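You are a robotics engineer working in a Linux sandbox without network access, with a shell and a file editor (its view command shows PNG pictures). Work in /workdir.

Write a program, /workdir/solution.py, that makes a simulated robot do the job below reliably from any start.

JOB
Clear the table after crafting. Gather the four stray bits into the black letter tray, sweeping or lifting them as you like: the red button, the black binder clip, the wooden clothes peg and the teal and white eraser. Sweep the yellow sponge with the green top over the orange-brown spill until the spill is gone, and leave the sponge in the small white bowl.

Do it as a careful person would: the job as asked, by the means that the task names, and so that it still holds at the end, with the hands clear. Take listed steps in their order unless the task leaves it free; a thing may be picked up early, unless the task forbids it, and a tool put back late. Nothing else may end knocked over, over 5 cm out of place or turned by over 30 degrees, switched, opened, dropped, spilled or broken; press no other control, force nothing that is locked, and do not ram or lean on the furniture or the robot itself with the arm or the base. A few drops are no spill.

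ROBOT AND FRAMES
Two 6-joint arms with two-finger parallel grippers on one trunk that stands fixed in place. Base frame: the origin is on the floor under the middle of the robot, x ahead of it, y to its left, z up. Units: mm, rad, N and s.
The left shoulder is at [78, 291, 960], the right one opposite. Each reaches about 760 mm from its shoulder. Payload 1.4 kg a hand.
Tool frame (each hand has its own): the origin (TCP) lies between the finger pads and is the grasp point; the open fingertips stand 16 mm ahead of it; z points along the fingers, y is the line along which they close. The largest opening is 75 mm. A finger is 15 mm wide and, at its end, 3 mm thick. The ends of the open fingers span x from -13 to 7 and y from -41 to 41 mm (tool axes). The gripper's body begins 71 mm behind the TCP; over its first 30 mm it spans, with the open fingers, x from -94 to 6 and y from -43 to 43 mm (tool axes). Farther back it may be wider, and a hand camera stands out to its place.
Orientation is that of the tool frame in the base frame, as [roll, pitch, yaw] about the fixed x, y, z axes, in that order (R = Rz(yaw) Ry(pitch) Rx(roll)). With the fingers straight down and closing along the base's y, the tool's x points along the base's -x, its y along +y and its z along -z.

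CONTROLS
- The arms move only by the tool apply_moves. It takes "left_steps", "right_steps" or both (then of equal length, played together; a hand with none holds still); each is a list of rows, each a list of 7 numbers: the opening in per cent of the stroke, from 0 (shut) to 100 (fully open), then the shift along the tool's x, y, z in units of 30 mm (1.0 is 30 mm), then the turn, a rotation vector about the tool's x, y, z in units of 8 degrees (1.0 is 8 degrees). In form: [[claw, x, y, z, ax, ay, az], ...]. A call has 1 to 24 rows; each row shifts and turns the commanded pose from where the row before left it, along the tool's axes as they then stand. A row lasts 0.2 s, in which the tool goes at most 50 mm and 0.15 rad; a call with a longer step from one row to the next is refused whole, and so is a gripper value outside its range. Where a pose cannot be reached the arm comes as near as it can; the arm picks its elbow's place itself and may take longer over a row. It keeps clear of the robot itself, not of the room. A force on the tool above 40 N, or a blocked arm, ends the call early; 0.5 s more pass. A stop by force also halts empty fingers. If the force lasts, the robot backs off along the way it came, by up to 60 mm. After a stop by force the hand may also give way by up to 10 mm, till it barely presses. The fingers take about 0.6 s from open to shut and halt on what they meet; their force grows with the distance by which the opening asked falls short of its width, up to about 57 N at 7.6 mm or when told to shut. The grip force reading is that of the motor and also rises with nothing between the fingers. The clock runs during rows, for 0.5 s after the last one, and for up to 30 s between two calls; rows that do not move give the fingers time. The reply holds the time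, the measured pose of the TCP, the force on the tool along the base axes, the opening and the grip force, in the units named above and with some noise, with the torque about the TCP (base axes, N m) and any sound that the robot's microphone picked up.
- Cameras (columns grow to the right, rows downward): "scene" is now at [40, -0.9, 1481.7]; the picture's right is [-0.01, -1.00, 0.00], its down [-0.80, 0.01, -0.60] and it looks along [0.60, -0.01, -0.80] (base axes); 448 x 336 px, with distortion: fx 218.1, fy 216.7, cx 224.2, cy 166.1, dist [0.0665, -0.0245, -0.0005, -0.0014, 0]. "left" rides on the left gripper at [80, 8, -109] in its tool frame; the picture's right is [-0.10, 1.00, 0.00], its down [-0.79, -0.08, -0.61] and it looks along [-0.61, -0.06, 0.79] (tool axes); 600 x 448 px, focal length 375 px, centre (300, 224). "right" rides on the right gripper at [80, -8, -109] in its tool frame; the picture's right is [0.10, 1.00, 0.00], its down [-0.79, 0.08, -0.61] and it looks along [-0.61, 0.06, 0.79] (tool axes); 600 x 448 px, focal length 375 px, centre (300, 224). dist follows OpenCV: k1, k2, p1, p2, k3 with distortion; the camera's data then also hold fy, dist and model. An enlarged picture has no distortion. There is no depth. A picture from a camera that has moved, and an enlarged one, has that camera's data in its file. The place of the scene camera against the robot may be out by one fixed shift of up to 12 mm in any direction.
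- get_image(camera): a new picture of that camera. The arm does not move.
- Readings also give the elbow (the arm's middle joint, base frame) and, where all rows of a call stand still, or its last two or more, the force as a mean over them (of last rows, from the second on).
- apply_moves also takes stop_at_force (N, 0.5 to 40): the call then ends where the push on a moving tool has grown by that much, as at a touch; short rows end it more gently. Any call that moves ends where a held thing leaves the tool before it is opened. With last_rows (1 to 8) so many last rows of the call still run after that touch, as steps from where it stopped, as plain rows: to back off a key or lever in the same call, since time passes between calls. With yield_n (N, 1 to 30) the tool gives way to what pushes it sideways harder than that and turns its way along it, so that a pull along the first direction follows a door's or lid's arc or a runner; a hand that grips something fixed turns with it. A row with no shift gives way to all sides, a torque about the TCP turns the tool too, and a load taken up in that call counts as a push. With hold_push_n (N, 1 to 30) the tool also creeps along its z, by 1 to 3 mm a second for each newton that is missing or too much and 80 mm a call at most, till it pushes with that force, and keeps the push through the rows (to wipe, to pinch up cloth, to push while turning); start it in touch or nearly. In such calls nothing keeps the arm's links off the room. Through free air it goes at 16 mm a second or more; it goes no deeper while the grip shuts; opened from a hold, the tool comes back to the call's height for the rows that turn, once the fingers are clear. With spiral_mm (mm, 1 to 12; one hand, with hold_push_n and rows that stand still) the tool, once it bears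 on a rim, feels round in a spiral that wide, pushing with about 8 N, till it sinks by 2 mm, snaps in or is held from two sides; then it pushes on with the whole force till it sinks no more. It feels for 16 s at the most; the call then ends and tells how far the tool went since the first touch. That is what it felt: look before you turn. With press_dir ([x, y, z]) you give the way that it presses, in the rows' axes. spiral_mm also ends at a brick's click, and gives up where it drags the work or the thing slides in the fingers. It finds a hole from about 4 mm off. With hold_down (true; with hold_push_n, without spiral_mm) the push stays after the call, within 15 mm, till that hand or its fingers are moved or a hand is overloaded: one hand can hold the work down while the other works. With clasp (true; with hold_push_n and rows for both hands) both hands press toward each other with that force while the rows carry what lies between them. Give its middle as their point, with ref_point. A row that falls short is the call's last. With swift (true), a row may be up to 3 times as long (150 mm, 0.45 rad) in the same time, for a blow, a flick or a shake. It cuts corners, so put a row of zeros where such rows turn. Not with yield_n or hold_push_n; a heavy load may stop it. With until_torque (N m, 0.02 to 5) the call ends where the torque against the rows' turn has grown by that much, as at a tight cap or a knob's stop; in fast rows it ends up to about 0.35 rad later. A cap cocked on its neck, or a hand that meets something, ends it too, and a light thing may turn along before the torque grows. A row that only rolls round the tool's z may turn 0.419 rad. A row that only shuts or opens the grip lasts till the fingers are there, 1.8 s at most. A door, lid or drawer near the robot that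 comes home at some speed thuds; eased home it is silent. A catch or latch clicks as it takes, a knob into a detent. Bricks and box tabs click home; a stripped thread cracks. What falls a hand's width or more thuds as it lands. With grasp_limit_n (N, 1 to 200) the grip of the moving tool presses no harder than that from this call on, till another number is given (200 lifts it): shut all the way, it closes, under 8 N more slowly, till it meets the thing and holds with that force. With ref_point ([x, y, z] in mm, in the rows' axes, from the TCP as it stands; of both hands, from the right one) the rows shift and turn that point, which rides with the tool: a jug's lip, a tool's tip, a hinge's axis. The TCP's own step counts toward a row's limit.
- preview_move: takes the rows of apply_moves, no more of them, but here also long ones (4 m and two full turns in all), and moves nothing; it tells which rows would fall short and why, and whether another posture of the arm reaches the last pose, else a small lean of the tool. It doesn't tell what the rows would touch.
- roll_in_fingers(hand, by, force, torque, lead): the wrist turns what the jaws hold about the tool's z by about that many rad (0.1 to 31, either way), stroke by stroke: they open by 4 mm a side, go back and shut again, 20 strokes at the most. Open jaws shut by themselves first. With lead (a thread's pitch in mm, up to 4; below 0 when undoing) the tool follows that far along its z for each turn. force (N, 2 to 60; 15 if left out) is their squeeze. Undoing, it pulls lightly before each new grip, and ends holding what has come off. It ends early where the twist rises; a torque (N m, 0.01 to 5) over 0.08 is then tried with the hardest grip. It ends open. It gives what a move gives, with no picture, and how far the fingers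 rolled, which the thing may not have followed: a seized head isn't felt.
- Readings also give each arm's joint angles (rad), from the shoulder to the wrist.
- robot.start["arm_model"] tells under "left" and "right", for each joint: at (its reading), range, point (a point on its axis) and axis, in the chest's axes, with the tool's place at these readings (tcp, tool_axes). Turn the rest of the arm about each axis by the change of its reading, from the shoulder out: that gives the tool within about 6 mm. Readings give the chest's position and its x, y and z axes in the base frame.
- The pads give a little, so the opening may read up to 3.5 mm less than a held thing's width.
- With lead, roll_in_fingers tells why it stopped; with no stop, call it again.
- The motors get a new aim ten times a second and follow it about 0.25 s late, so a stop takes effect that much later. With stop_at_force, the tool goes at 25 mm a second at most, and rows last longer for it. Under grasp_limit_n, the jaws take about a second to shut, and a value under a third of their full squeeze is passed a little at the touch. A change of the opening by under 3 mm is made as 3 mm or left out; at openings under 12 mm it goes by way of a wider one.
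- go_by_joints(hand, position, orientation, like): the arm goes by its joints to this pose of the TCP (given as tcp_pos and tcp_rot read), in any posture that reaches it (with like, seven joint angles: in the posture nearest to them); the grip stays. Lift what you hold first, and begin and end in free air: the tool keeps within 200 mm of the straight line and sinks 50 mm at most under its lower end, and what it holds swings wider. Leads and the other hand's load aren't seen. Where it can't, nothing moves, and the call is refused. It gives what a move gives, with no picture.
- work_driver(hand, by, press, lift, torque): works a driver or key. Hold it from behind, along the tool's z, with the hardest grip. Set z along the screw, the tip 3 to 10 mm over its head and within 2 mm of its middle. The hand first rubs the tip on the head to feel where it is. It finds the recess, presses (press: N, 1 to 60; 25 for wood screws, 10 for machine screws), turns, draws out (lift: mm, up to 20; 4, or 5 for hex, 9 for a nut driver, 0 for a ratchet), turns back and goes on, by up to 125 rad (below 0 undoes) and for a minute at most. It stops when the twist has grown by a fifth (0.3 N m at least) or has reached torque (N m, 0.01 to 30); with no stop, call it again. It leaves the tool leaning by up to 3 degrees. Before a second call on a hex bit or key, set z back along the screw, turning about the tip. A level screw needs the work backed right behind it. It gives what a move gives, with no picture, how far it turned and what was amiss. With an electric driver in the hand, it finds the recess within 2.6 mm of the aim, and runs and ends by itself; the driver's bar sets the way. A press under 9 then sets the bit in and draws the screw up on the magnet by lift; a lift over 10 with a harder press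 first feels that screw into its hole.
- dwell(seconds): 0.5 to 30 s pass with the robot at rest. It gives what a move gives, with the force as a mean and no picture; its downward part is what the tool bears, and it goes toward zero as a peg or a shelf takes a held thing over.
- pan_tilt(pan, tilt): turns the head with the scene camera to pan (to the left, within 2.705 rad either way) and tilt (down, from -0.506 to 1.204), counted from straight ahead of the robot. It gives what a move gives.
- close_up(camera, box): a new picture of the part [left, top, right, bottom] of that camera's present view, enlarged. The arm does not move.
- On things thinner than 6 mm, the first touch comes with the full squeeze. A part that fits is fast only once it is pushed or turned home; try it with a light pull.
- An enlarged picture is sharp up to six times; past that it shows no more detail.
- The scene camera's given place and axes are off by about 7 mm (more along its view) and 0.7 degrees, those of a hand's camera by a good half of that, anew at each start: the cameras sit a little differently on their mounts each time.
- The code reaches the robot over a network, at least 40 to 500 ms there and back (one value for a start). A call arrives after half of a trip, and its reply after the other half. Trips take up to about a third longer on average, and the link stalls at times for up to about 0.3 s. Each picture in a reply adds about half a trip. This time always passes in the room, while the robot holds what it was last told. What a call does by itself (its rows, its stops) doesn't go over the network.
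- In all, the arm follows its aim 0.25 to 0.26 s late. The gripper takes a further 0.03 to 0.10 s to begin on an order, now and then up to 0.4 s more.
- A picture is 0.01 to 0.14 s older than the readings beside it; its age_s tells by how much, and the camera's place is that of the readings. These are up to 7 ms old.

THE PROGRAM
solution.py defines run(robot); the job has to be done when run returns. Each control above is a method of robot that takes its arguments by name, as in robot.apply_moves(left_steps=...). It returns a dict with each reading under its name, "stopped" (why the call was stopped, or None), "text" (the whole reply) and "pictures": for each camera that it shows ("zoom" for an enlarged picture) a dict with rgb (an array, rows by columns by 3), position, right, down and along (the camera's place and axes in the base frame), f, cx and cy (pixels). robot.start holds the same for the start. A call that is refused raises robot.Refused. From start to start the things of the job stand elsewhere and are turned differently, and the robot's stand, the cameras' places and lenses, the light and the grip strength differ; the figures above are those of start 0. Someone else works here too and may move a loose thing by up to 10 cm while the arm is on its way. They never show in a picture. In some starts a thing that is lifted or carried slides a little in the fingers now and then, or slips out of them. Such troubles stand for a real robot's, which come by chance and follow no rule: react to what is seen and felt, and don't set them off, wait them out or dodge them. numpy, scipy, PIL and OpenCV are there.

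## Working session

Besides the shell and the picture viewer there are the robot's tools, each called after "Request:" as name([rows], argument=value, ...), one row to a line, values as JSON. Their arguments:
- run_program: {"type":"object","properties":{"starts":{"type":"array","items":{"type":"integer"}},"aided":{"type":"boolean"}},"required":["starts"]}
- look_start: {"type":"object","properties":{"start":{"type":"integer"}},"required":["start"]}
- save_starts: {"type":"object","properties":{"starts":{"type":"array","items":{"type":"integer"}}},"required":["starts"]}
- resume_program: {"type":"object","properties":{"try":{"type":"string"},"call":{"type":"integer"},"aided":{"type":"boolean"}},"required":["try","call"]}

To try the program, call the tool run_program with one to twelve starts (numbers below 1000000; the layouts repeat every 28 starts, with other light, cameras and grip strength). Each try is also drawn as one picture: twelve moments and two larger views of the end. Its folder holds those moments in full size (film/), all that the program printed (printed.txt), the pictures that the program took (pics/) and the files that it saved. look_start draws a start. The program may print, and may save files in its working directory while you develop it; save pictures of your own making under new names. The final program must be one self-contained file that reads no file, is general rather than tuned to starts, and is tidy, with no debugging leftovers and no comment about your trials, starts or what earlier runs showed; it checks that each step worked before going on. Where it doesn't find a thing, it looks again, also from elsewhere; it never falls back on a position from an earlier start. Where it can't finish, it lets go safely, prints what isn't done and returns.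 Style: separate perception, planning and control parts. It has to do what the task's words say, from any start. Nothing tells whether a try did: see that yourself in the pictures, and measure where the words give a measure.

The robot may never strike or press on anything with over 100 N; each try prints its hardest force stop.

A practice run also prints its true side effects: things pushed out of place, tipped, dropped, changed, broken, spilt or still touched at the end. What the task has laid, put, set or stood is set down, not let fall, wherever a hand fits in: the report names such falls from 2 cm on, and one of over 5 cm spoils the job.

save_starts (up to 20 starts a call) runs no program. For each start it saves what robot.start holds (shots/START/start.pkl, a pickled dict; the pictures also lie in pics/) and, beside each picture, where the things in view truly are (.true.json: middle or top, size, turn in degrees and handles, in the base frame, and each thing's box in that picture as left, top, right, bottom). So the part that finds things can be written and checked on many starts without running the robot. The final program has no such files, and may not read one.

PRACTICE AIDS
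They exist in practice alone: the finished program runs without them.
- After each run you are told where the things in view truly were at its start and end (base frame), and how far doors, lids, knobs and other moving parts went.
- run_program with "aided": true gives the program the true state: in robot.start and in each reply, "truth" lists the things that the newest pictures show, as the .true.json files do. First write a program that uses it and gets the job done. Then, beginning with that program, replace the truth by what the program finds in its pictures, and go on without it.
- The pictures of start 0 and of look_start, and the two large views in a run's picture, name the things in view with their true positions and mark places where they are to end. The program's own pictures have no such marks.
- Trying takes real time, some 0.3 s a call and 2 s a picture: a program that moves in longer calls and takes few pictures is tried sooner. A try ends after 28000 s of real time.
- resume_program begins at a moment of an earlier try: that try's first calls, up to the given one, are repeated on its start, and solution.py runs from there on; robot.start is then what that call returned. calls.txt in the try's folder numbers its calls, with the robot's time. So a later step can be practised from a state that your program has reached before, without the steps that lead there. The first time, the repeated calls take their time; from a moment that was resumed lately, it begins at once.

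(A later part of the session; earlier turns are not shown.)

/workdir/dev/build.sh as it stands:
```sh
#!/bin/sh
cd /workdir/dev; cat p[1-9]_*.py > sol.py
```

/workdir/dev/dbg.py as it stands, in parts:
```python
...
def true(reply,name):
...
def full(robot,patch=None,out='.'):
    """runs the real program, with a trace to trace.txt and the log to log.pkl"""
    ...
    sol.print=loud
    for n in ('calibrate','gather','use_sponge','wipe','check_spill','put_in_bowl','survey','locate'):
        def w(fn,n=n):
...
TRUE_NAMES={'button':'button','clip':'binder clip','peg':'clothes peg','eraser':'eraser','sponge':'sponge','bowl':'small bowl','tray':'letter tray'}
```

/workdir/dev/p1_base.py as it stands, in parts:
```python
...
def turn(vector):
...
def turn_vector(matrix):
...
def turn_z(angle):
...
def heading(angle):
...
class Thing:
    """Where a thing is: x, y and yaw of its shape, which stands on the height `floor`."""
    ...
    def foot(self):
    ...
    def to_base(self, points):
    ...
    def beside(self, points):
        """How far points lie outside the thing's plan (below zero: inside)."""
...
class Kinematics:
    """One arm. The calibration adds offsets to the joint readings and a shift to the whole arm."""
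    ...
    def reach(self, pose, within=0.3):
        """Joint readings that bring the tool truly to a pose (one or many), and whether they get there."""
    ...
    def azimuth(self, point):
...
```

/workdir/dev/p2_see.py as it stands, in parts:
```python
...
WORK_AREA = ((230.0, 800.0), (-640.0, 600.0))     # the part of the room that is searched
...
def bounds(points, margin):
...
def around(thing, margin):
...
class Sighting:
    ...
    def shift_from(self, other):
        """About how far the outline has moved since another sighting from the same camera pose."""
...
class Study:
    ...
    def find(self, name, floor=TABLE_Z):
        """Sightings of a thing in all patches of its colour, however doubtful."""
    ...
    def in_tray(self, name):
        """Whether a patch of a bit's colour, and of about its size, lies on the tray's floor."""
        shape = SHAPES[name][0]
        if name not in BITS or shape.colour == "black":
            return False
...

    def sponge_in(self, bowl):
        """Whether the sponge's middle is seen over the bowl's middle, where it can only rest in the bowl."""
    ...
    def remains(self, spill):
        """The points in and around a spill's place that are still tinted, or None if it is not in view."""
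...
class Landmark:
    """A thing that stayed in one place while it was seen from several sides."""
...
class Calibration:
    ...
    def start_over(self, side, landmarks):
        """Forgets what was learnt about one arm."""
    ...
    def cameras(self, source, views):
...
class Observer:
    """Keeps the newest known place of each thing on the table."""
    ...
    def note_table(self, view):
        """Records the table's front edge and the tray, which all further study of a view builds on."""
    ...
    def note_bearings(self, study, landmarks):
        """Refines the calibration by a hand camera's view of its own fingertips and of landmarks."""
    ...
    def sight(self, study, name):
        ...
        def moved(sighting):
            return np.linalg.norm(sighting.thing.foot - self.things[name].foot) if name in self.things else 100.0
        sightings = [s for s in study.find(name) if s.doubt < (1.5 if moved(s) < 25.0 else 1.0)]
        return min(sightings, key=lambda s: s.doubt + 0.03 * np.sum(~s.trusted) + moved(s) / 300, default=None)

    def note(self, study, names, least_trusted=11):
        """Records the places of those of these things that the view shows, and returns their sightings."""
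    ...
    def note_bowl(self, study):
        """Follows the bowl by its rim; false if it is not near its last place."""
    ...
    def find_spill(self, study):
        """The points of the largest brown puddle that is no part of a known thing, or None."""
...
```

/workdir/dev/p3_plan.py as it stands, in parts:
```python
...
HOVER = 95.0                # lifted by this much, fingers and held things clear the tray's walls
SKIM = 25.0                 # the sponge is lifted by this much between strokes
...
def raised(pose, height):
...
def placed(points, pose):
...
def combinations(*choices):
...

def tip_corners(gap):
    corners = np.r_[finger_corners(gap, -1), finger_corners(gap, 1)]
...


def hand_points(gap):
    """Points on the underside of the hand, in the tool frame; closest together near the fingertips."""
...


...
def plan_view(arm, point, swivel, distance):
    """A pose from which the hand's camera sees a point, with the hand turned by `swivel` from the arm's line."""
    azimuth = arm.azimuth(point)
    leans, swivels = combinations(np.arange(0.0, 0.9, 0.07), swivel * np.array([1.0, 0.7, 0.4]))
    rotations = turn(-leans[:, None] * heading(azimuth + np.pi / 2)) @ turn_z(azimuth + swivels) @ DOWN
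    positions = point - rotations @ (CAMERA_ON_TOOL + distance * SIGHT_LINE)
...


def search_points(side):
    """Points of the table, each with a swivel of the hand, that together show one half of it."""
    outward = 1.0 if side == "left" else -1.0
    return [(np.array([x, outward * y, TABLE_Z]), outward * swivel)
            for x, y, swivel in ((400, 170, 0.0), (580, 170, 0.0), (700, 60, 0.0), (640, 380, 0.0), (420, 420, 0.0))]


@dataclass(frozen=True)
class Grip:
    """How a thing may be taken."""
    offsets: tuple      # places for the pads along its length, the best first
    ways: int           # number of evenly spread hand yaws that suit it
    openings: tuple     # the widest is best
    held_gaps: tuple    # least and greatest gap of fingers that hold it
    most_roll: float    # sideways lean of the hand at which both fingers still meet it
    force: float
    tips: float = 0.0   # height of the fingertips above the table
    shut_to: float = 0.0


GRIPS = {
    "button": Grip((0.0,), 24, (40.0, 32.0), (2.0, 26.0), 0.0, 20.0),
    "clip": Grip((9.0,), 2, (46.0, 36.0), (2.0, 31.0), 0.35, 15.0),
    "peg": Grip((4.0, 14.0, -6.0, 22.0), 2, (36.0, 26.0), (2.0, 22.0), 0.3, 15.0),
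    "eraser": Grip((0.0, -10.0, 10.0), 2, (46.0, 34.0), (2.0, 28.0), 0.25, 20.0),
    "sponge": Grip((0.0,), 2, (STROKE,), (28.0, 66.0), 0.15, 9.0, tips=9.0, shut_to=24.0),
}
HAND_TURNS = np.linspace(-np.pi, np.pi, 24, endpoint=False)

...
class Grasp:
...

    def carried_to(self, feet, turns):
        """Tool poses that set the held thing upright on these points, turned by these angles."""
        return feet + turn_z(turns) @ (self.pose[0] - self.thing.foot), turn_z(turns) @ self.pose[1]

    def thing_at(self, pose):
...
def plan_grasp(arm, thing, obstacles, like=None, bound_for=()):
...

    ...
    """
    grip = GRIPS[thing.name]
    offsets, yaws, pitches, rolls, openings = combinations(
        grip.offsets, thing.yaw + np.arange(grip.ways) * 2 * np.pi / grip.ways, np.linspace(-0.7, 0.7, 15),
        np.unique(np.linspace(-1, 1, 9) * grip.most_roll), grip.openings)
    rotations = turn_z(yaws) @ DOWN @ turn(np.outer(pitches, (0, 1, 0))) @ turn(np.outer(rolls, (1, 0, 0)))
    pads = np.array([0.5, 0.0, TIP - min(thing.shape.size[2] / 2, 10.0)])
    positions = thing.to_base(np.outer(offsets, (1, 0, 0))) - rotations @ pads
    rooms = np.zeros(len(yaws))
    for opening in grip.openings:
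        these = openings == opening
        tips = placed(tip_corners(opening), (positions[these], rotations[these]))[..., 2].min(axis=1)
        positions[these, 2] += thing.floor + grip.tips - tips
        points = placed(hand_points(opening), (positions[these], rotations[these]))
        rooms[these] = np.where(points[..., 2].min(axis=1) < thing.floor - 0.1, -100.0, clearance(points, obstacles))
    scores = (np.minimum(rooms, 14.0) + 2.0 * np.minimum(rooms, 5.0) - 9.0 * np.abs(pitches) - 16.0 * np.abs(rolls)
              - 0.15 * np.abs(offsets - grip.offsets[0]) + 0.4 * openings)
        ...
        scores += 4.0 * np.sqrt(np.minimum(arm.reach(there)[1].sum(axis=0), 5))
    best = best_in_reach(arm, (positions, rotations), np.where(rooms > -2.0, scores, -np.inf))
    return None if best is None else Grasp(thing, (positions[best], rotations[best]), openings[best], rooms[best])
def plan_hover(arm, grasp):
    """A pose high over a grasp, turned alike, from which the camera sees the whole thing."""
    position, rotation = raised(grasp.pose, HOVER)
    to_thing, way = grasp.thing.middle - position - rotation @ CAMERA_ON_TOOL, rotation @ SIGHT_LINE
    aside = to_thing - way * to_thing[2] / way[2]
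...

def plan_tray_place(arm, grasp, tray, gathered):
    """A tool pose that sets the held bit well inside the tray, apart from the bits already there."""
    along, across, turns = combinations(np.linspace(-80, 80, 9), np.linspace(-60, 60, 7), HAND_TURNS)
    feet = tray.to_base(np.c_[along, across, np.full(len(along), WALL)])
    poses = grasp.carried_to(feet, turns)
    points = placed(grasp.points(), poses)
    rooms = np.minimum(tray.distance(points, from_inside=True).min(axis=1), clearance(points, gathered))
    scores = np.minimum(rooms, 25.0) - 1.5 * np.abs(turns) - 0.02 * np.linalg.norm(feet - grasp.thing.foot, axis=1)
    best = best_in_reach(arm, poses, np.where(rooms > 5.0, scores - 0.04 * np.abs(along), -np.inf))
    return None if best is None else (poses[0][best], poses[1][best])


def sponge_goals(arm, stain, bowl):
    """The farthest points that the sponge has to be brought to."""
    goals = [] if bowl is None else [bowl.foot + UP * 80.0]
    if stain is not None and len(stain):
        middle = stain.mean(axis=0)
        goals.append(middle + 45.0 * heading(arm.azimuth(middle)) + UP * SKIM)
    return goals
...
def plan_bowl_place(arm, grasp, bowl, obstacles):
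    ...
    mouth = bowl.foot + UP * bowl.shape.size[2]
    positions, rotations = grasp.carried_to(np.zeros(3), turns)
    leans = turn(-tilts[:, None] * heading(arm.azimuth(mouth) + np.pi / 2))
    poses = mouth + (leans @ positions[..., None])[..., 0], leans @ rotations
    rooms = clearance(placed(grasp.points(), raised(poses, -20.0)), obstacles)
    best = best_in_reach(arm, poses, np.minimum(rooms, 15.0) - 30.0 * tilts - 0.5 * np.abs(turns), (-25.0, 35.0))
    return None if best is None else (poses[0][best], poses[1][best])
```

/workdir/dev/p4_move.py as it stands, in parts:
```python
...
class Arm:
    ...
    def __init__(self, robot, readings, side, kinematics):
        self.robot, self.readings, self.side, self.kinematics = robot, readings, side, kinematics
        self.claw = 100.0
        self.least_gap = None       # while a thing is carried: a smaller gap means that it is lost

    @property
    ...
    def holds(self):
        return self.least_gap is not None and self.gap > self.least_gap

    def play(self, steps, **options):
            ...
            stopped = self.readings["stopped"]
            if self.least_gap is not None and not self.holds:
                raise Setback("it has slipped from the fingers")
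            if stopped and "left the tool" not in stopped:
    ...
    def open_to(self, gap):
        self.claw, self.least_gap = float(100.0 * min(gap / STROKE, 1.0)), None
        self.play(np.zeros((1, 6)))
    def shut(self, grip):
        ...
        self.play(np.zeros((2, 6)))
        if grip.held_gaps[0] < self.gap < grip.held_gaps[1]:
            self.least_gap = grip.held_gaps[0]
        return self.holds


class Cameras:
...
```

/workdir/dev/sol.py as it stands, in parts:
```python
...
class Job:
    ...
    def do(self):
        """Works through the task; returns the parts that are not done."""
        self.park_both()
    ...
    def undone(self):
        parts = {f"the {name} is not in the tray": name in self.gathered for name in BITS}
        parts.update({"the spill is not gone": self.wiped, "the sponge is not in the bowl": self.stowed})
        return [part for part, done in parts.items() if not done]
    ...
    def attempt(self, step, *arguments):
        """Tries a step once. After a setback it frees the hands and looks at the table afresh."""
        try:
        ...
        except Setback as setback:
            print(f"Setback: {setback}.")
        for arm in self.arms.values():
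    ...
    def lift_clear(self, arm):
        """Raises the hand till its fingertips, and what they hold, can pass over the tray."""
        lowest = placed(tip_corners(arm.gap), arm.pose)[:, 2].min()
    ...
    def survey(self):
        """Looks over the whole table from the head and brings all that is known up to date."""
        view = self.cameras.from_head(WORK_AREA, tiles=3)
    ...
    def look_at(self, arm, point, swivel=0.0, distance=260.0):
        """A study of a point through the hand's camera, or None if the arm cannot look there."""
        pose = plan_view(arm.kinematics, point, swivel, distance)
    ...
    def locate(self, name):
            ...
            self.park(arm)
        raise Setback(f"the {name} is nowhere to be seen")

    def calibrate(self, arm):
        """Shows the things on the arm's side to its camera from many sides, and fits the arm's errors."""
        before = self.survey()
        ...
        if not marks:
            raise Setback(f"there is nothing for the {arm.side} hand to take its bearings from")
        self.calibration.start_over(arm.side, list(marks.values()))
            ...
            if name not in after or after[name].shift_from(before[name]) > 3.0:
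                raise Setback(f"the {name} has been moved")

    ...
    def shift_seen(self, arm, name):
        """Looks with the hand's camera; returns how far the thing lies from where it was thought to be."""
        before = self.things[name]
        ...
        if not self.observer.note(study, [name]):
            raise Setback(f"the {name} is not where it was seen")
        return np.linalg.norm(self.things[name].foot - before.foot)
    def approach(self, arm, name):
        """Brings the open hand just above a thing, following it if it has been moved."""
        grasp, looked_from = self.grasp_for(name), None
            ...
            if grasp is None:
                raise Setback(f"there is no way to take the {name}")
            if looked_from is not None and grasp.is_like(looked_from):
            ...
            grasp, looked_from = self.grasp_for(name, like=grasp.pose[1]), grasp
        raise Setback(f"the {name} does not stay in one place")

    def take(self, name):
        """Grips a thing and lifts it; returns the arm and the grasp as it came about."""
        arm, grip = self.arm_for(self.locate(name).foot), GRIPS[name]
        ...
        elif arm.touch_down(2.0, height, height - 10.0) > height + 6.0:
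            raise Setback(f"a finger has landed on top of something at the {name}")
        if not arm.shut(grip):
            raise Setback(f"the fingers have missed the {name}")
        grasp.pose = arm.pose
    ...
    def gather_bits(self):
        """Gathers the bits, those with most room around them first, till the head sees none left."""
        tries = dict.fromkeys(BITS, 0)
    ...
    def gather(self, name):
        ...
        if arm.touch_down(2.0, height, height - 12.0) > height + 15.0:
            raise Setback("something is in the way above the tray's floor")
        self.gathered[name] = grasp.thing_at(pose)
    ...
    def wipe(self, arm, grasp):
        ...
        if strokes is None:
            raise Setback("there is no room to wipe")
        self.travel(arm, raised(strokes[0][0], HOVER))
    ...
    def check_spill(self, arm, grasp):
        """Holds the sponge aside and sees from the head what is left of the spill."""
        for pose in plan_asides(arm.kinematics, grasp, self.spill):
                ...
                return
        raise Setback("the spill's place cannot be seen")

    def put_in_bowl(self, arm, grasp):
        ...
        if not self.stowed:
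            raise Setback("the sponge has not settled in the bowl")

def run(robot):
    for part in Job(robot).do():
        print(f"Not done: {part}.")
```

```bash
cd /workdir/dev; python - <<'EOF'
s=open('p3_plan.py').read()
a=s.index('def search_points'); b=s.index('@dataclass(frozen=True)\nclass Grip')
s=s[:a]+'''def search_points(side):
    """Points that together show one half of the table, also where the tray hides it from the head."""
    outward = 1.0 if side == "left" else -1.0
    return [np.array([x, outward * y, TABLE_Z])
            for x, y in ((420, 420), (400, 190), (470, 20), (590, 190), (700, 60), (640, 380))]


'''+s[b:]
a=s.index('@dataclass(frozen=True)\nclass Grip'); b=s.index('HAND_TURNS =')
s=s[:a]+'''@dataclass(frozen=True)
class Grip:
    """How a thing may be taken."""
    offsets: tuple      # places for the pads along its length, the best first
    ways: int           # number of evenly spread hand yaws that suit it
    openings: tuple     # the widest is best
    widest: float       # fingers that hold it properly are no farther apart
    most_roll: float    # sideways lean of the hand at which both fingers still meet it
    force: float
    tips: float = 0.0   # height of the fingertips above the table
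    shut_to: float = 0.0


GRIPS = {
    "button": Grip((0.0,), 24, (40.0, 32.0), 26.0, 0.0, 20.0),
    "clip": Grip((9.0,), 2, (46.0, 36.0), 31.0, 0.35, 15.0),
    "peg": Grip((4.0, 14.0, -6.0, 22.0), 2, (36.0, 26.0), 22.0, 0.3, 15.0),
    "eraser": Grip((0.0, -10.0, 10.0), 2, (46.0, 34.0), 28.0, 0.25, 20.0),
    "sponge": Grip((0.0,), 2, (STROKE,), 66.0, 0.15, 9.0, tips=9.0, shut_to=24.0),
}
'''+s[b:]
a=s.index('    grip = GRIPS[thing.name]\n'); b=s.index('    pads = np.array')
s=s[:a]+'''    grip = GRIPS[thing.name]
    pitches, rolls = combinations(np.linspace(-0.7, 0.7, 15), np.unique(np.linspace(-1, 1, 9) * grip.most_roll))
    leans = DOWN @ turn(np.outer(pitches, (0, 1, 0))) @ turn(np.outer(rolls, (1, 0, 0)))
    merits = -9.0 * np.abs(pitches) - 16.0 * np.abs(rolls)
    for point in bound_for:
        turned = turn_z(HAND_TURNS)[:, None] @ leans
        merits += 4.0 * np.sqrt(np.minimum(arm.reach((point - TIP * turned[..., 2], turned))[1].sum(axis=0), 5))

    offsets, yaws, lean, openings = combinations(
        grip.offsets, thing.yaw + np.arange(grip.ways) * 2 * np.pi / grip.ways, np.arange(len(leans)), grip.openings)
    rotations = turn_z(yaws) @ leans[lean]
'''+s[b:]
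a=s.index('    scores = (np.minimum(rooms, 14.0)'); b=s.index('    best = best_in_reach(arm, (positions, rotations), np.where(rooms > -2.0')
s=s[:a]+'''    scores = (np.minimum(rooms, 14.0) + 2.0 * np.minimum(rooms, 5.0) + merits[lean]
              - 0.15 * np.abs(offsets - grip.offsets[0]) + 0.4 * openings)
    if like is not None:
        scores -= 12.0 * np.linalg.norm(turn_vector(like.T @ rotations), axis=1)
'''+s[b:]
s=s.replace('''    def carried_to(self, feet, turns):
        """Tool poses that set the held thing upright on these points, turned by these angles."""
        return feet + turn_z(turns) @ (self.pose[0] - self.thing.foot), turn_z(turns) @ self.pose[1]
''','''    def carried_to(self, feet, turns, tilt=np.eye(3)):
        """Tool poses that set the held thing on these points, turned by these angles and then tilted."""
        rotations = tilt @ turn_z(turns)
        return feet + rotations @ (self.pose[0] - self.thing.foot), rotations @ self.pose[1]
''')
s=s.replace('''def tip_corners(gap):''','''def leaning_out(arm, point, angles):
    """Turns that swing downward fingers away from the shoulder, which lets the arm reach farther."""
    return turn(-np.multiply.outer(angles, heading(arm.azimuth(point) + np.pi / 2)))


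def tip_corners(gap):''')
s=s.replace('''    azimuth = arm.azimuth(point)
    leans, swivels''','''    leans, swivels''')
s=s.replace("turn(-leans[:, None] * heading(azimuth + np.pi / 2)) @ turn_z(azimuth + swivels) @ DOWN","leaning_out(arm, point, leans) @ turn_z(arm.azimuth(point) + swivels) @ DOWN")
a=s.index('def plan_tray_place'); b=s.index('def sponge_goals')
s=s[:a]+'''def plan_tray_place(arm, grasp, tray, gathered):
    """A tool pose that sets the held bit well inside the tray, apart from the bits already there."""
    along, across, turns = combinations(np.linspace(-90, 90, 10), np.linspace(-60, 60, 7), HAND_TURNS)
    feet = tray.to_base(np.c_[along, across, np.full(len(along), WALL)])
    for tilt in leaning_out(arm, tray.foot, np.arange(0.0, 0.65, 0.15)):
        poses = grasp.carried_to(feet, turns, tilt)
        poses[0][:, 2] += feet[:, 2] - placed(grasp.points(), poses)[..., 2].min(axis=1)
        points = placed(grasp.points(), poses)
        rooms = np.minimum(tray.distance(points, from_inside=True).min(axis=1), clearance(points, gathered) + 5.0)
        scores = (np.minimum(rooms, 30.0) - 1.5 * np.abs(turns) - 0.04 * np.abs(along)
                  - 0.02 * np.linalg.norm(feet - grasp.thing.foot, axis=1))
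        best = best_in_reach(arm, poses, np.where(rooms > 10.0, scores, -np.inf))
        if best is not None:
            return poses[0][best], poses[1][best]
    return None


'''+s[b:]
s=s.replace('''    positions, rotations = grasp.carried_to(np.zeros(3), turns)
    leans = turn(-tilts[:, None] * heading(arm.azimuth(mouth) + np.pi / 2))
    poses = mouth + (leans @ positions[..., None])[..., 0], leans @ rotations
''','''    poses = grasp.carried_to(mouth, turns, leaning_out(arm, mouth, tilts))
''').replace("(-25.0, 35.0))","(-15.0, 45.0))")
open('p3_plan.py','w').write(s)

s=open('p4_move.py').read()
s=s.replace('''        self.least_gap = None       # while a thing is carried: a smaller gap means that it is lost
''','''        self.grip = None            # while a thing is carried
''')
s=s.replace('''        return self.least_gap is not None and self.gap > self.least_gap
''','''        """Whether something keeps the fingers from closing as far as they are told."""
        if self.grip is None:
            return False
        pressing = self.readings[f"{self.side}_grip_force"] > 3.0
        return self.gap > self.grip.shut_to + 2.0 or (self.grip.shut_to > 0.0 and pressing)
''')
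s=s.replace("if self.least_gap is not None and not self.holds:","if self.grip is not None and not self.holds:")
s=s.replace('''                raise Setback("it has slipped from the fingers")''','''                self.grip = None
                raise Setback("it has slipped from the fingers")''')
s=s.replace("self.claw, self.least_gap = float","self.claw, self.grip = float")
s=s.replace('''        if grip.held_gaps[0] < self.gap < grip.held_gaps[1]:
            self.least_gap = grip.held_gaps[0]
        return self.holds
''','''        self.grip = grip
        if not self.holds or self.gap > grip.widest:
            self.grip = None
        return self.holds
''')
open('p4_move.py','w').write(s)

s=open('p2_see.py').read()
s=s.replace('''        sightings = [s for s in study.find(name) if s.doubt < (1.5 if moved(s) < 25.0 else 1.0)]
''','''        sightings = study.find(name)
        if name == "sponge" and "bowl" in self.things:
            bowl = self.things["bowl"]
            on_bowl = study.find(name, floor=bowl.floor + bowl.shape.size[2] - WALL)
            sightings = ([s for s in sightings if bowl.beside(s.thing.foot) > 0.0]
                         + [s for s in on_bowl if bowl.beside(s.thing.foot) < 0.0])
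        sightings = [s for s in sightings if s.doubt < (1.5 if moved(s) < 25.0 else 1.0)]
''')
s=s.replace("        if name not in BITS or shape.colour","        if shape.colour")
open('p2_see.py','w').write(s)
EOF
cat > p5_job.py <<'EOF'


# ======================================================================================
# Job
# ======================================================================================


class Job:
    TRIES = 5
    LANDMARKS = ("button", "peg", "eraser", "sponge", "bowl")
    CALIBRATION_VIEWS = ((1.2, 300.0), (-1.2, 300.0), (0.0, 240.0), (1.2, 240.0), (-1.2, 240.0), (0.0, 330.0))

    def __init__(self, robot):
        readings = dict(robot.start)
        self.observer = Observer(robot.start)
        self.calibration, self.things = self.observer.calibration, self.observer.things
        self.arms = {side: Arm(robot, readings, side, self.calibration.arms[side]) for side in SIDES}
        self.cameras = Cameras(robot, readings, self.arms, self.calibration)
        self.gathered = {}          # the bits in the tray, with their places where these are known
        self.spill = None           # the points that the spill covered at first
        self.stain = None           # those that are still to be wiped
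        self.stowed = False
        self.grasp = None           # the last one
        self.search_swivels = cycle((0.0, 0.9, -0.9))

    def do(self):
        """Works through the task; returns the parts that are not done."""
        self.park_both()
        for arm in self.arms.values():
            self.persist(self.calibrate, arm)
        self.calibration.settled = True
        self.survey()
        for _ in range(2):
            self.gather_bits()
            if not (self.wiped and self.stowed):
                self.persist(self.use_sponge)
        self.park_both()
        return self.undone()

    @property
    def wiped(self):
        return self.spill is not None and len(self.stain) == 0

    def undone(self):
        parts = {f"the {name} is not in the tray": name in self.gathered for name in BITS}
        parts.update({"the spill is not gone": self.wiped, "the sponge is not in the bowl": self.stowed})
        return [part for part, done in parts.items() if not done]

    def persist(self, step, *arguments):
        return any(self.attempt(step, *arguments) for _ in range(self.TRIES))

    def attempt(self, step, *arguments):
        """Tries a step once. After a setback it frees the hands and looks at the table afresh."""
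        try:
            step(*arguments)
            return True
        except Setback as setback:
            print(f"Setback: {setback}.")
        for arm in self.arms.values():
            for remedy in (self.put_back, self.let_go):
                with suppress(Setback):
                    remedy(arm)
        self.park_both()
        self.survey()
        return False

    # ---- moving about ----

    def arm_for(self, point):
        return self.arms["left" if point[1] > 0.0 else "right"]

    def lift_clear(self, arm):
        """Raises the hand till its fingertips, and what they hold, can pass over the tray."""
        arm.rise_to(hovering(arm.pose)[0][2])

    def travel(self, arm, pose):
        """Takes one hand to a pose, high over everything and with the other arm out of the way."""
        for other in self.arms.values():
            if other is not arm:
                self.park(other)
        self.lift_clear(arm)
        arm.go(pose)

    def park(self, arm):
        pose = parking_pose(arm.side)
        if arm.off(pose) > 60.0:
            self.lift_clear(arm)
            arm.go(pose)

    def park_both(self):
        for arm in self.arms.values():
            with suppress(Setback):
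                self.park(arm)

    def put_back(self, arm):
        if arm.holds:
            self.travel(arm, hovering(self.grasp.pose))
            height = self.grasp.pose[0][2]
            arm.touch_down(2.0, height, height - 10.0)

    def let_go(self, arm):
        if arm.gap < STROKE - 2.0:
            arm.open_to(max(arm.opened, arm.gap + 6.0))
            self.lift_clear(arm)
            arm.open_to(STROKE)

    # ---- looking ----

    def survey(self):
        """Looks over the whole table from the head and brings all that is known up to date."""
        view = self.cameras.from_head(WORK_AREA, tiles=3)
        self.observer.note_table(view)
        study = self.observer.study(view)
        sightings = self.observer.note(study, ["bowl"])
        if not sightings and not self.observer.note_bowl(study):
            self.things.pop("bowl", None)
        self.stowed = "bowl" in self.things and study.sponge_in(self.things["bowl"])
        for name in (*BITS, "sponge"):
            if not self.notice_in_tray(study, name):
                sightings.update(self.observer.note(study, [name]))
            if name in sightings:
                self.gathered.pop(name, None)
            else:
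                self.things.pop(name, None)
        self.notice_spill(study)
        return sightings

    def notice_in_tray(self, study, name):
        if name in BITS and study.in_tray(name):
            self.gathered.setdefault(name, None)
            return True
        return False

    def notice_spill(self, study):
        if self.spill is None:
            self.spill = self.stain = self.observer.find_spill(study)
        return self.spill is not None

    def look_at(self, arm, point, swivel, distance):
        """A study of a point through the hand's camera, or None if the arm cannot look there."""
        pose = plan_view(arm.kinematics, point, swivel, distance)
        if pose is None:
            return None
        self.travel(arm, pose)
        return self.observer.study(self.cameras.from_hand(arm.side))

    def search(self, name, notice):
        """Takes the hands' cameras over the table till `notice` finds what it is after in a study."""
        swivel = next(self.search_swivels)
        for arm in self.arms.values():
            for point in search_points(arm.side):
                study = self.look_at(arm, point, swivel, 330.0)
                if study and notice(study):
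                    return
        raise Setback(f"the {name} is nowhere to be seen")

    def locate(self, name):
        """Searches for a thing that the head has not seen."""
        if name not in self.things:
            self.search(name, lambda study: self.notice_in_tray(study, name) or self.observer.note(study, [name], 18))

    def calibrate(self, arm):
        """Shows the things on the arm's side to its camera from many sides, and fits the arm's errors."""
        before = self.survey()
        marks = {name: Landmark(replace(sighting.thing), [sighting]) for name, sighting in before.items()
                 if name in self.LANDMARKS and self.arm_for(sighting.thing.foot) is arm}
        if not marks:
            raise Setback(f"there is nothing for the {arm.side} hand to take its bearings from")
        self.calibration.start_over(arm.side, list(marks.values()))
        for mark, (swivel, distance) in zip(cycle(marks.values()), self.CALIBRATION_VIEWS):
            study = self.look_at(arm, mark.thing.foot, swivel, distance)
            if study:
                self.observer.note_bearings(study, marks)
        self.park(arm)
        after = self.survey()
        for name in marks:
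            if name not in after or after[name].shift_from(before[name]) > 3.0:
                raise Setback(f"the {name} has been moved")

    # ---- taking and carrying things ----

    def obstacles(self, *apart_from):
        return [thing for name, thing in self.things.items() if name not in apart_from]

    def grasp_for(self, name, like=None):
        thing = self.things[name]
        arm = self.arm_for(thing.foot).kinematics
        if name in BITS:
            return plan_grasp(arm, thing, self.obstacles(name), like, tray_goals(arm, self.things.get("tray")))
        obstacles = self.obstacles(name, "bowl" if thing.floor > TABLE_Z else None)
        return plan_grasp(arm, thing, obstacles, like, sponge_goals(arm, self.stain, self.things.get("bowl")))

    def shift_seen(self, arm, name):
        """Looks with the hand's camera; returns how far the thing lies from where it was thought to be."""
        before = self.things[name]
        study = self.observer.study(self.cameras.from_hand(arm.side))
        self.observer.note(study, [bit for bit in BITS if bit in self.things and bit != name], least_trusted=22)
        if not self.observer.note(study, [name]):
            raise Setback(f"the {name} is not where it was seen")
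        return np.linalg.norm(self.things[name].foot - before.foot)

    def approach(self, arm, name):
        """Brings the open hand just above a thing, following it if it has been moved."""
        grasp, looked_from = self.grasp_for(name), None
        for _ in range(7):
            if grasp is None or self.arm_for(grasp.thing.foot) is not arm:
                raise Setback(f"there is no way to take the {name}")
            if looked_from is not None and grasp.is_like(looked_from):
                if np.linalg.norm((arm.pose[0] - grasp.pose[0])[:2]) > 12.0:
                    self.travel(arm, hovering(grasp.pose))
                arm.settle(raised(grasp.pose, grasp.thing.shape.size[2] - GRIPS[name].tips + 10.0))
                if self.shift_seen(arm, name) < 3.0:
                    return grasp
            else:
                self.travel(arm, plan_hover(arm.kinematics, grasp))
                arm.open_to(grasp.opening)
                self.shift_seen(arm, name)
            grasp, looked_from = self.grasp_for(name, like=grasp.pose[1]), grasp
        raise Setback(f"the {name} does not stay in one place")

    def take(self, name):
        """Grips a thing and lifts it; returns the arm and the grasp as it came about."""
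        arm, grip = self.arm_for(self.things[name].foot), GRIPS[name]
        self.grasp = grasp = self.approach(arm, name)
        height = grasp.pose[0][2]
        if grip.tips:
            arm.go(grasp.pose, pace=10.0, within=4.0)
        elif arm.touch_down(2.0, height, height - 10.0) > height + 6.0:
            raise Setback(f"a finger has landed on top of something at the {name}")
        if not arm.shut(grip):
            raise Setback(f"the fingers have missed the {name}")
        grasp.pose = arm.pose
        self.lift_clear(arm)
        return arm, grasp

    def stays_put(self, name):
        """Sees from the head whether the tray or the bowl is still in its place under the hand."""
        before = self.things[name]
        study = self.observer.study(self.cameras.from_head(around(before, 110.0)))
        if name == "bowl":
            self.observer.note_bowl(study)
        else:
            self.observer.note(study, [name], least_trusted=14)
        if np.linalg.norm(self.things[name].foot - before.foot) > 12.0:
            return False
        self.things[name] = before
        return True

    # ---- the bits ----

    def gather_bits(self):
        """Gathers the bits, those with most room around them first, till the head sees none left."""
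        tries = dict.fromkeys(BITS, 0)

        def effort(name):
            grasp = self.grasp_for(name) if name in self.things else None
            return tries[name], -min(grasp.room, 8.0) if grasp else np.inf

        while left := [name for name in BITS if name not in self.gathered and tries[name] < self.TRIES]:
            name = min(left, key=effort)
            tries[name] += 1
            if self.attempt(self.gather, name) and len(left) == 1:
                self.park_both()
                self.survey()

    def gather(self, name):
        self.locate("tray")
        self.locate(name)
        if name in self.gathered:
            return
        arm, grasp = self.take(name)
        pose = self.carry_over_tray(arm, grasp)
        height = pose[0][2]
        if arm.touch_down(2.0, height, height - 12.0) > height + 15.0:
            raise Setback("something is in the way above the tray's floor")
        self.gathered[name] = grasp.thing_at(pose)
        del self.things[name]
        arm.open_to(grasp.opening)
        self.lift_clear(arm)

    def carry_over_tray(self, arm, grasp):
        for _ in range(3):
            pose = plan_tray_place(arm.kinematics, grasp, self.things["tray"], list(filter(None, self.gathered.values())))
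            if pose is None:
                raise Setback("the tray is out of reach")
            self.travel(arm, hovering(pose))
            if self.stays_put("tray"):
                return pose
        raise Setback("the tray does not stay in one place")

    # ---- the sponge ----

    def use_sponge(self):
        if self.spill is None:
            self.search("spill", self.notice_spill)
        self.locate("bowl")
        self.locate("sponge")
        arm, grasp = self.take("sponge")
        for _ in range(4):
            if not self.wiped:
                self.wipe(arm, grasp)
                self.check_spill(arm, grasp)
        self.put_in_bowl(arm, grasp)

    def wipe(self, arm, grasp):
        strokes = plan_strokes(arm.kinematics, grasp, self.stain, self.obstacles("sponge"), self.observer.table_edge)
        if strokes is None:
            raise Setback("there is no room to wipe")
        self.travel(arm, hovering(strokes[0][0]))
        for start, end in strokes * 3:
            arm.go(raised(start, SKIM), pace=25.0, within=6.0)
            arm.touch_down(1.0, start[0][2], start[0][2] - 6.0)
            arm.slide(end[0] - start[0], 10.0, **arm.pressing(1.0))
            arm.rise_to(end[0][2] + SKIM)
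        arm.go(raised(strokes[-1][0], SKIM), pace=25.0)

    def check_spill(self, arm, grasp):
        """Holds the sponge aside and sees from the head what is left of the spill."""
        for pose in plan_asides(arm.kinematics, grasp, self.spill):
            self.travel(arm, pose)
            stain = self.observer.study(self.cameras.from_head(bounds(self.spill, 70.0))).remains(self.spill)
            if stain is not None:
                self.stain = stain
                return
        raise Setback("the spill's place cannot be seen")

    def put_in_bowl(self, arm, grasp):
        pose = self.carry_over_bowl(arm, grasp)
        arm.touch_down(2.0, pose[0][2] - 5.0, pose[0][2] - 12.0)
        arm.open_to(STROKE)
        self.park(arm)
        self.survey()
        if not self.stowed:
            raise Setback("the sponge has not settled in the bowl")

    def carry_over_bowl(self, arm, grasp):
        for _ in range(3):
            pose = plan_bowl_place(arm.kinematics, grasp, self.things["bowl"], self.obstacles("sponge", "bowl"))
            if pose is None:
                raise Setback("the bowl is out of reach")
            self.travel(arm, hovering(pose))
            if self.stays_put("bowl"):
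                arm.settle(raised(pose, 10.0))
                if self.stays_put("bowl"):
                    return pose
        raise Setback("the bowl does not stay in one place")


def run(robot):
    for part in Job(robot).do():
        print(f"Not done: {part}.")
EOF
python - <<'EOF'
s=open('p3_plan.py').read()
s=s.replace('''def hand_points(gap):''','''def hovering(pose):
    """The pose above or below this one at which the fingertips are at the height for travelling."""
    return raised(pose, TABLE_Z + HOVER - pose[0][2] - TIP * pose[1][2, 2])


def parking_pose(side):
    """Beside the robot, out of the head's view of the table."""
    outward = 1.0 if side == "left" else -1.0
    return np.array([200.0, outward * 570.0, TABLE_Z + 210.0]), turn_z(outward * 0.5) @ DOWN


def hand_points(gap):''')
s=s.replace("    position, rotation = raised(grasp.pose, HOVER)\n","    position, rotation = raised(grasp.pose, HOVER + grasp.thing.floor - TABLE_Z)\n" if 0 else "    position, rotation = raised(grasp.pose, HOVER)\n")
s=s.replace('''def sponge_goals(''','''def tray_goals(arm, tray):
    """A point over the near part of the tray, which a bit has to be brought to."""
    return [] if tray is None else [tray.foot - 45.0 * heading(arm.azimuth(tray.foot)) + UP * HOVER]


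def sponge_goals(''')
s=s.replace("[bowl.foot + UP * 80.0]","[bowl.foot + UP * HOVER]")
open('p3_plan.py','w').write(s)
s=open('p4_move.py').read()
s=s.replace("        self.claw = 100.0\n","        self.claw = 100.0\n        self.opened = STROKE        # the gap that the fingers were last opened to\n")
s=s.replace("        self.claw, self.grip = float(100.0 * min(gap / STROKE, 1.0)), None\n","        self.opened, self.grip = min(float(gap), STROKE), None\n        self.claw = 100.0 * self.opened / STROKE\n")
open('p4_move.py','w').write(s)
s=open('dbg.py').read()
s=s.replace("'survey','locate'","'survey','search'")
open('dbg.py','w').write(s)
EOF
sh build.sh; cat > t_plan.py <<'EOF'
"""plans every grasp, place, stroke from the true layouts"""
from dbg import *
import json,sys
for n in map(int,sys.argv[1:]):
    start=pickle.load(open(f'../shots/{n}/start.pkl','rb')); T={}
    for c in ('scene','left','right'):
        for t in json.load(open(f'../shots/{n}/pics/000_{c}.true.json'))['things']:
            for k,v in TRUE_NAMES.items():
                if t['name']==v: T[k]=Thing(k,SHAPES[k][0],np.r_[t['centre'][:2],np.radians(t.get('yaw',0)+(90 if k=='tray' else 0))])
    A={s:Kinematics(start,s) for s in SIDES}; out=[]; t0=time.process_time(); G=[]
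    for k in BITS:
        if k not in T: continue
        g=plan_grasp(A['left'],T[k],[t for o,t in T.items() if o!=k],None,tray_goals(A['left'],T['tray']))
        p=g and plan_tray_place(A['left'],g,T['tray'],G)
        if p: G.append(g.thing_at(p))
        out.append(f"{k[0]}:"+('NO' if g is None else f"r{g.room:.0f} l{np.degrees(np.arccos(-g.pose[1][2,2])):.0f} "+('NOPLACE' if p is None else f"t{np.degrees(np.arccos(min(1,(p[1]@g.pose[1].T)[2,2]))):.0f}")))
    if 'sponge' in T and 'bowl' in T:
      for yaw in (0,.8,1.6,2.4):
        T['sponge'].place[2]=yaw
        a=np.linspace(0,6.28,40); st=T['tray'].foot+[-35,-190,0]+np.c_[31*np.cos(a),38*np.sin(a),0*a]
        g=plan_grasp(A['right'],T['sponge'],[t for o,t in T.items() if o!='sponge'],None,sponge_goals(A['right'],st,T['bowl']))
        s=g and plan_strokes(A['right'],g,st,[T['tray'],T['bowl']],T['tray'].foot[0]-150); p=g and plan_bowl_place(A['right'],g,T['bowl'],[T['tray']])
        out.append('s:'+('NO' if g is None else f"r{g.room:.0f} l{np.degrees(np.arccos(-g.pose[1][2,2])):.0f} "+('NOWIPE' if s is None else f"{len(s)}x{np.linalg.norm(s[0][0][0]-s[0][1][0]):.0f}")+(' NOBOWL' if p is None else f" t{np.degrees(np.arccos(min(1,(p[1]@g.pose[1].T)[2,2]))):.0f}")+f" a{len(list(plan_asides(A['right'],g,st)))}"))
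    print(n,' | '.join(out),f'{time.process_time()-t0:.0f}s',flush=True)
EOF
export OMP_NUM_THREADS=1 OPENBLAS_NUM_THREADS=1; (python t_plan.py $(seq 0 13) > o1.txt 2>&1 & python t_plan.py $(seq 14 27) > o2.txt 2>&1; wait); cat o1.txt o2.txt
```

```text
0 b:r17 l0 t0 | c:r19 l0 t0 | p:r16 l17 t0 | e:r30 l0 t0 | s:r39 l17 2x122 t0 a2 | s:r31 l17 2x122 t0 a2 | s:r33 l17 2x122 t0 a2 | s:r37 l17 2x122 t0 a2 7s
1 b:r13 l23 t0 | c:r41 l17 t0 | p:r18 l18 t0 | e:r37 l17 t0 | s:r21 l0 2x81 t0 a2 | s:r18 l0 2x81 t0 a2 | s:r39 l0 2x81 t0 a2 | s:r15 l0 2x122 t0 a2 7s
2 b:r10 l6 t0 | c:r26 l0 t0 | p:r34 l0 t0 | e:r74 l0 t0 | s:r26 l2 2x122 t0 a2 | s:r74 l2 2x122 t0 a2 | s:r58 l2 2x122 t0 a2 | s:r43 l2 2x122 t0 a2 7s
3 b:r16 l0 t0 | c:r18 l17 t0 | e:r83 l0 t0 | s:r27 l17 2x122 t0 a2 | s:r27 l17 2x122 t0 a2 | s:r19 l17 2x122 t0 a2 | s:r18 l17 2x122 t0 a2 6s
4 b:r16 l0 t0 | p:r25 l34 t0 | e:r28 l0 t0 | s:r69 l23 2x122 t0 a2 | s:r44 l23 2x122 t0 a2 | s:r50 l23 2x122 t0 a2 | s:r44 l23 2x122 t0 a2 7s
5 b:r15 l17 t0 | c:r16 l23 t0 | p:r28 l17 t0 | e:r85 l17 t0 | s:r79 l17 2x123 t0 a2 | s:r80 l17 2x123 t0 a2 | s:r85 l17 2x123 t0 a2 | s:r82 l17 2x123 t0 a2 7s
6 b:r15 l0 t0 | c:r22 l0 t0 | p:r14 l35 t0 | e:r61 l0 t0 | s:r53 l17 2x122 t0 a2 | s:r47 l17 2x122 t0 a2 | s:r50 l17 2x122 t0 a2 | s:r51 l17 2x122 t0 a2 7s
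7 b:r9 l6 t0 | c:r16 l17 t0 | p:r70 l0 t0 | e:r18 l23 t0 | s:r65 l23 2x122 t0 a2 | s:r47 l23 2x122 t0 a2 | s:r52 l23 2x122 t0 a2 | s:r44 l23 2x122 t0 a2 7s
8 b:r17 l0 t0 | c:r16 l6 t0 | p:r32 l0 t0 | e:r46 l0 t0 | s:r43 l0 2x81 t0 a2 | s:r56 l0 2x81 t0 a2 | s:r46 l0 2x81 t0 a2 | s:r84 l0 2x81 t0 a2 8s
9 b:r19 l0 t0 | c:r21 l0 t0 | p:r23 l0 t0 | e:r59 l0 t0 | s:r21 l6 2x80 t0 a2 | s:r27 l6 2x122 t0 a2 | s:r48 l6 2x122 t0 a2 | s:r61 l6 2x122 t0 a2 8s
10 b:r18 l0 t0 | c:r19 l0 t0 | p:r16 l11 t0 | e:r67 l0 t0 | s:r37 l12 2x122 t3 a2 | s:r45 l12 2x122 t3 a2 | s:r24 l0 2x122 t0 a2 | s:r22 l12 2x122 t0 a2 8s
11 b:r15 l0 t0 | p:r45 l4 t0 | e:r19 l0 t0 | s:r21 l0 2x122 t0 a2 | s:r15 l0 2x122 t0 a2 | s:r37 l0 2x122 t0 a2 | s:r14 l2 2x122 t0 a2 7s
12 b:r43 l0 t0 | c:r5 l0 t0 | p:r14 l10 t0 | e:r32 l0 t0 | s:r15 l2 2x80 t0 a2 | s:r21 l2 2x80 t0 a2 | s:r58 l2 2x80 t0 a2 | s:r36 l2 2x122 t0 a2 7s
13 c:r21 l17 t0 | p:r52 l23 t0 | e:r18 l17 t0 | s:r100 l34 2x81 t0 a2 | s:r100 l34 2x81 t0 a2 | s:r73 l34 2x81 t0 a2 | s:r100 l34 2x81 t0 a2 7s
14 b:r30 l0 t0 | c:r9 l15 t0 | p:r97 l0 t0 | e:r44 l0 t0 | s:r48 l0 2x122 t0 a2 | s:r62 l0 2x122 t0 a2 | s:r85 l0 2x122 t0 a2 | s:r40 l0 2x122 t0 a2 7s
15 b:r43 l0 t0 | c:r22 l0 t0 | p:r28 l11 t0 | e:r27 l0 t0 | s:r100 l17 2x81 t0 a2 | s:r100 l17 2x81 t0 a2 | s:r100 l17 2x81 t0 a2 | s:r100 l17 2x101 t0 a2 7s
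16 b:r17 l0 t0 | c:r25 l0 t0 | p:r32 l0 t0 | e:r67 l0 t0 | s:r44 l0 2x80 t0 a2 | s:r41 l0 2x80 t0 a2 | s:r75 l0 2x80 t0 a2 | s:r64 l0 2x80 t0 a2 7s
17 b:r20 l0 t0 | c:r13 l0 t0 | p:r42 l4 t0 | e:r15 l0 t0 | s:r47 l17 2x84 t0 a2 | s:r66 l17 2x84 t0 a2 | s:r47 l17 2x84 t0 a2 | s:r60 l17 2x84 t0 a2 7s
18 b:r22 l0 t0 | c:r7 l26 t0 | p:r48 l0 t0 | e:r23 l0 t0 | s:r34 l0 2x122 t0 a2 | s:r40 l0 2x122 t0 a2 | s:r63 l0 2x122 t0 a2 | s:r28 l0 2x122 t0 a2 8s
19 b:r15 l0 t0 | c:r9 l6 t0 | p:r15 l11 t0 | e:r21 l0 t0 | s:r33 l17 2x81 t0 a2 | s:r18 l17 2x80 t0 a2 | s:r23 l17 2x122 t0 a2 | s:r25 l17 2x122 t0 a2 8s
20 b:r15 l0 t0 | c:r21 l0 t0 | p:r16 l0 t0 | e:r12 l42 t0 | s:r16 l0 2x122 t0 a2 | s:r65 l0 2x122 t0 a2 | s:r36 l0 2x122 t0 a2 | s:r17 l0 2x122 t0 a2 8s
21 b:r18 l0 t0 | c:r18 l0 t0 | p:r15 l0 t0 | e:r19 l0 t0 | s:r20 l0 2x84 t0 a2 | s:r29 l0 2x84 t0 a2 | s:r33 l0 2x84 t0 a2 | s:r47 l0 2x84 t0 a2 8s
22 b:r15 l0 t0 | c:r39 l0 t0 | e:r54 l0 t0 | s:r100 l17 2x84 t0 a2 | s:r100 l17 2x80 t0 a2 | s:r100 l17 2x80 t0 a2 | s:r100 l17 2x80 t0 a2 7s
23 b:r18 l0 t0 | c:r17 l5 t0 | p:r28 l0 t0 | e:r29 l0 t0 | s:r32 l0 2x80 t0 a2 | s:r67 l0 2x80 t0 a2 | s:r32 l0 2x80 t0 a2 | s:r43 l0 2x80 t0 a2 8s
24 b:r14 l11 t0 | c:r13 l26 t0 | p:r14 l41 t0 | e:r23 l11 t0 | s:r100 l0 2x91 t0 a2 | s:r100 l0 2x91 t0 a2 | s:r100 l0 2x91 t3 a2 | s:r100 l0 2x102 t0 a2 8s
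25 b:r15 l0 t0 | c:r20 l0 t0 | p:r51 l17 t0 | e:r26 l0 t0 | s:r74 l23 2x123 t0 a2 | s:r58 l23 2x123 t0 a2 | s:r59 l23 2x123 t0 a2 | s:r64 l23 2x123 t0 a2 7s
26 b:r49 l0 t0 | c:r3 l23 t0 | p:r86 l0 t0 | e:r95 l0 t0 | s:r54 l0 2x122 t0 a2 | s:r48 l0 2x122 t0 a2 | s:r82 l0 2x122 t0 a2 | s:r40 l0 2x122 t0 a2 7s
27 b:r15 l23 t0 | c:r22 l0 t0 | p:r22 l11 t0 | e:r28 l0 t0 | s:r81 l17 2x122 t0 a2 | s:r50 l17 2x122 t0 a2 | s:r67 l9 2x122 t0 a2 | s:r67 l17 2x122 t0 a2 7s
```

Request:
run_program(starts=[26,24,20], aided=true)

```text
start 26: the program ran to its end; ended at 591 s after 355 calls; force stops 0; side effects: none; picture: runs/018_start26/film.png
truly, at the start (base frame, mm): button middle [446.0, 181.0, 762.0], turned 163.0 degrees; letter tray middle [440.0, -50.0, 792.0], turned -90.0 degrees; binder clip middle [432.0, 86.0, 772.0], turned 176.0 degrees; clothes peg middle [501.0, 292.0, 765.0], turned -36.0 degrees; eraser middle [309.0, 291.0, 766.0], turned 97.0 degrees; sponge middle [326.0, -458.0, 776.0]; small bowl middle [518.0, -472.0, 783.0], turned -117.0 degrees; clothes peg jaw middle [509.0, 297.0, 765.0], turned to -0.0 degrees (shut 0.0, open 22.0); binder clip jaw middle [425.0, 76.0, 772.0], turned to -0.0 degrees (shut 0.0, open 40.0)
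truly, at the end (base frame, mm): button middle [425.0, 14.0, 766.0], turned 73.0 degrees; letter tray middle [439.0, -51.0, 792.0], turned -90.0 degrees; binder clip middle [432.0, 86.0, 772.0], turned 176.0 degrees; clothes peg middle [352.0, -26.0, 769.0], turned -36.0 degrees; eraser middle [428.0, 12.0, 773.0], turned 67.0 degrees; sponge middle [523.0, -467.0, 809.0]; small bowl middle [518.0, -472.0, 783.0], turned -117.0 degrees
truly, parts that move: clothes peg jaw turns from 0 (shut) to 22 (open) degrees: -0 at the start, -0 to -0 on the way, -0 at the end; binder clip jaw turns from 0 (shut) to 40 (open) degrees: -0 at the start, -0 to -0 on the way, -0 at the end; glue gun switch slides from 0 (shut) to 8 (open) mm: 0 at the start, 0 to 0 on the way, 0 at the end; loaded glue stick slides from 0 (shut) to 50 (open) mm: 0 at the start, 0 to 0 on the way, 0 at the end; glue gun trigger slides from 0 (shut) to 12 (open) mm: -0 at the start, -0 to -0 on the way, -0 at the end
[117] Setback: something is in the way above the tray's floor.
[136] Setback: there is no way to take the clip.
[162] Setback: there is no way to take the clip.
[172] Setback: there is no way to take the clip.
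[181] Setback: there is no way to take the clip.
[190] Setback: there is no way to take the clip.
[312] Setback: there is no way to take the clip.
[322] Setback: there is no way to take the clip.
[331] Setback: there is no way to take the clip.
[340] Setback: there is no way to take the clip.
[349] Setback: there is no way to take the clip.
[355] Not done: the clip is not in the tray.

start 24: the program ran to its end; ended at 575 s after 336 calls; force stops 0; side effects: none; picture: runs/018_start24/film.png
truly, at the start (base frame, mm): button middle [511.0, 199.0, 762.0], turned 118.0 degrees; letter tray middle [490.0, -50.0, 792.0], turned -90.0 degrees; binder clip middle [488.0, 164.0, 772.0], turned 131.0 degrees; clothes peg middle [553.0, 98.0, 765.0], turned 154.0 degrees; eraser middle [399.0, 144.0, 766.0], turned -136.0 degrees; sponge middle [396.0, -512.0, 776.0]; small bowl middle [573.0, -285.0, 783.0], turned 89.0 degrees; binder clip jaw middle [476.0, 162.0, 772.0], turned to -0.0 degrees (shut 0.0, open 40.0); clothes peg jaw middle [545.0, 92.0, 765.0], turned to -0.0 degrees (shut 0.0, open 22.0)
truly, at the end (base frame, mm): letter tray middle [499.0, -45.0, 792.0], turned -91.0 degrees; binder clip middle [406.0, -68.0, 776.0], turned -165.0 degrees; eraser middle [464.0, 3.0, 770.0], turned -75.0 degrees; sponge middle [575.0, -292.0, 809.0]; small bowl middle [573.0, -285.0, 783.0], turned 89.0 degrees
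truly, parts that move: binder clip jaw turns from 0 (shut) to 40 (open) degrees: -0 at the start, -0 to 4.2 on the way, -0 at the end; clothes peg jaw turns from 0 (shut) to 22 (open) degrees: -0 at the start, -0 to -0 on the way, -0 at the end; glue gun switch slides from 0 (shut) to 8 (open) mm: 0 at the start, 0 to 0 on the way, 0 at the end; glue gun trigger slides from 0 (shut) to 12 (open) mm: -0 at the start, -0 to -0 on the way, -0 at the end; loaded glue stick slides from 0 (shut) to 50 (open) mm: 0 at the start, 0 to 0 on the way, 0 at the end

start 20: the program ran to its end; ended at 629 s after 385 calls; force stops 0; side effects: none; picture: runs/018_start20/film.png
truly, at the start (base frame, mm): button middle [443.0, 306.0, 762.0], turned 60.0 degrees; letter tray middle [490.0, 0.0, 792.0], turned -90.0 degrees; binder clip middle [548.0, 267.0, 772.0], turned 86.0 degrees; clothes peg middle [489.0, 284.0, 765.0], turned 75.0 degrees; eraser middle [454.0, 149.0, 766.0], turned -24.0 degrees; sponge middle [425.0, -417.0, 776.0]; small bowl middle [561.0, -375.0, 783.0], turned 169.0 degrees; clothes peg jaw middle [482.0, 291.0, 765.0], turned to -0.0 degrees (shut 0.0, open 22.0); binder clip jaw middle [538.0, 274.0, 772.0], turned to -0.0 degrees (shut 0.0, open 40.0)
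truly, at the end (base frame, mm): letter tray middle [494.0, 3.0, 792.0], turned -90.0 degrees; binder clip middle [403.0, -62.0, 765.0], turned 65.0 degrees; clothes peg middle [431.0, 21.0, 769.0], turned 89.0 degrees; eraser middle [561.0, 15.0, 770.0], turned 15.0 degrees; sponge middle [569.0, -372.0, 809.0]; small bowl middle [561.0, -375.0, 783.0], turned 169.0 degrees
truly, parts that move: clothes peg jaw turns from 0 (shut) to 22 (open) degrees: -0 at the start, -0 to -0 on the way, -0 at the end; binder clip jaw turns from 0 (shut) to 40 (open) degrees: -0 at the start, -0 to -0 on the way, -0 at the end; glue gun switch slides from 0 (shut) to 8 (open) mm: 0 at the start, 0 to 0 on the way, 0 at the end; loaded glue stick slides from 0 (shut) to 50 (open) mm: 0 at the start, 0 to 0 on the way, 0 at the end; glue gun trigger slides from 0 (shut) to 12 (open) mm: -0 at the start, -0 to -0 on the way, -0 at the end
[100] Setback: it has slipped from the fingers.
```

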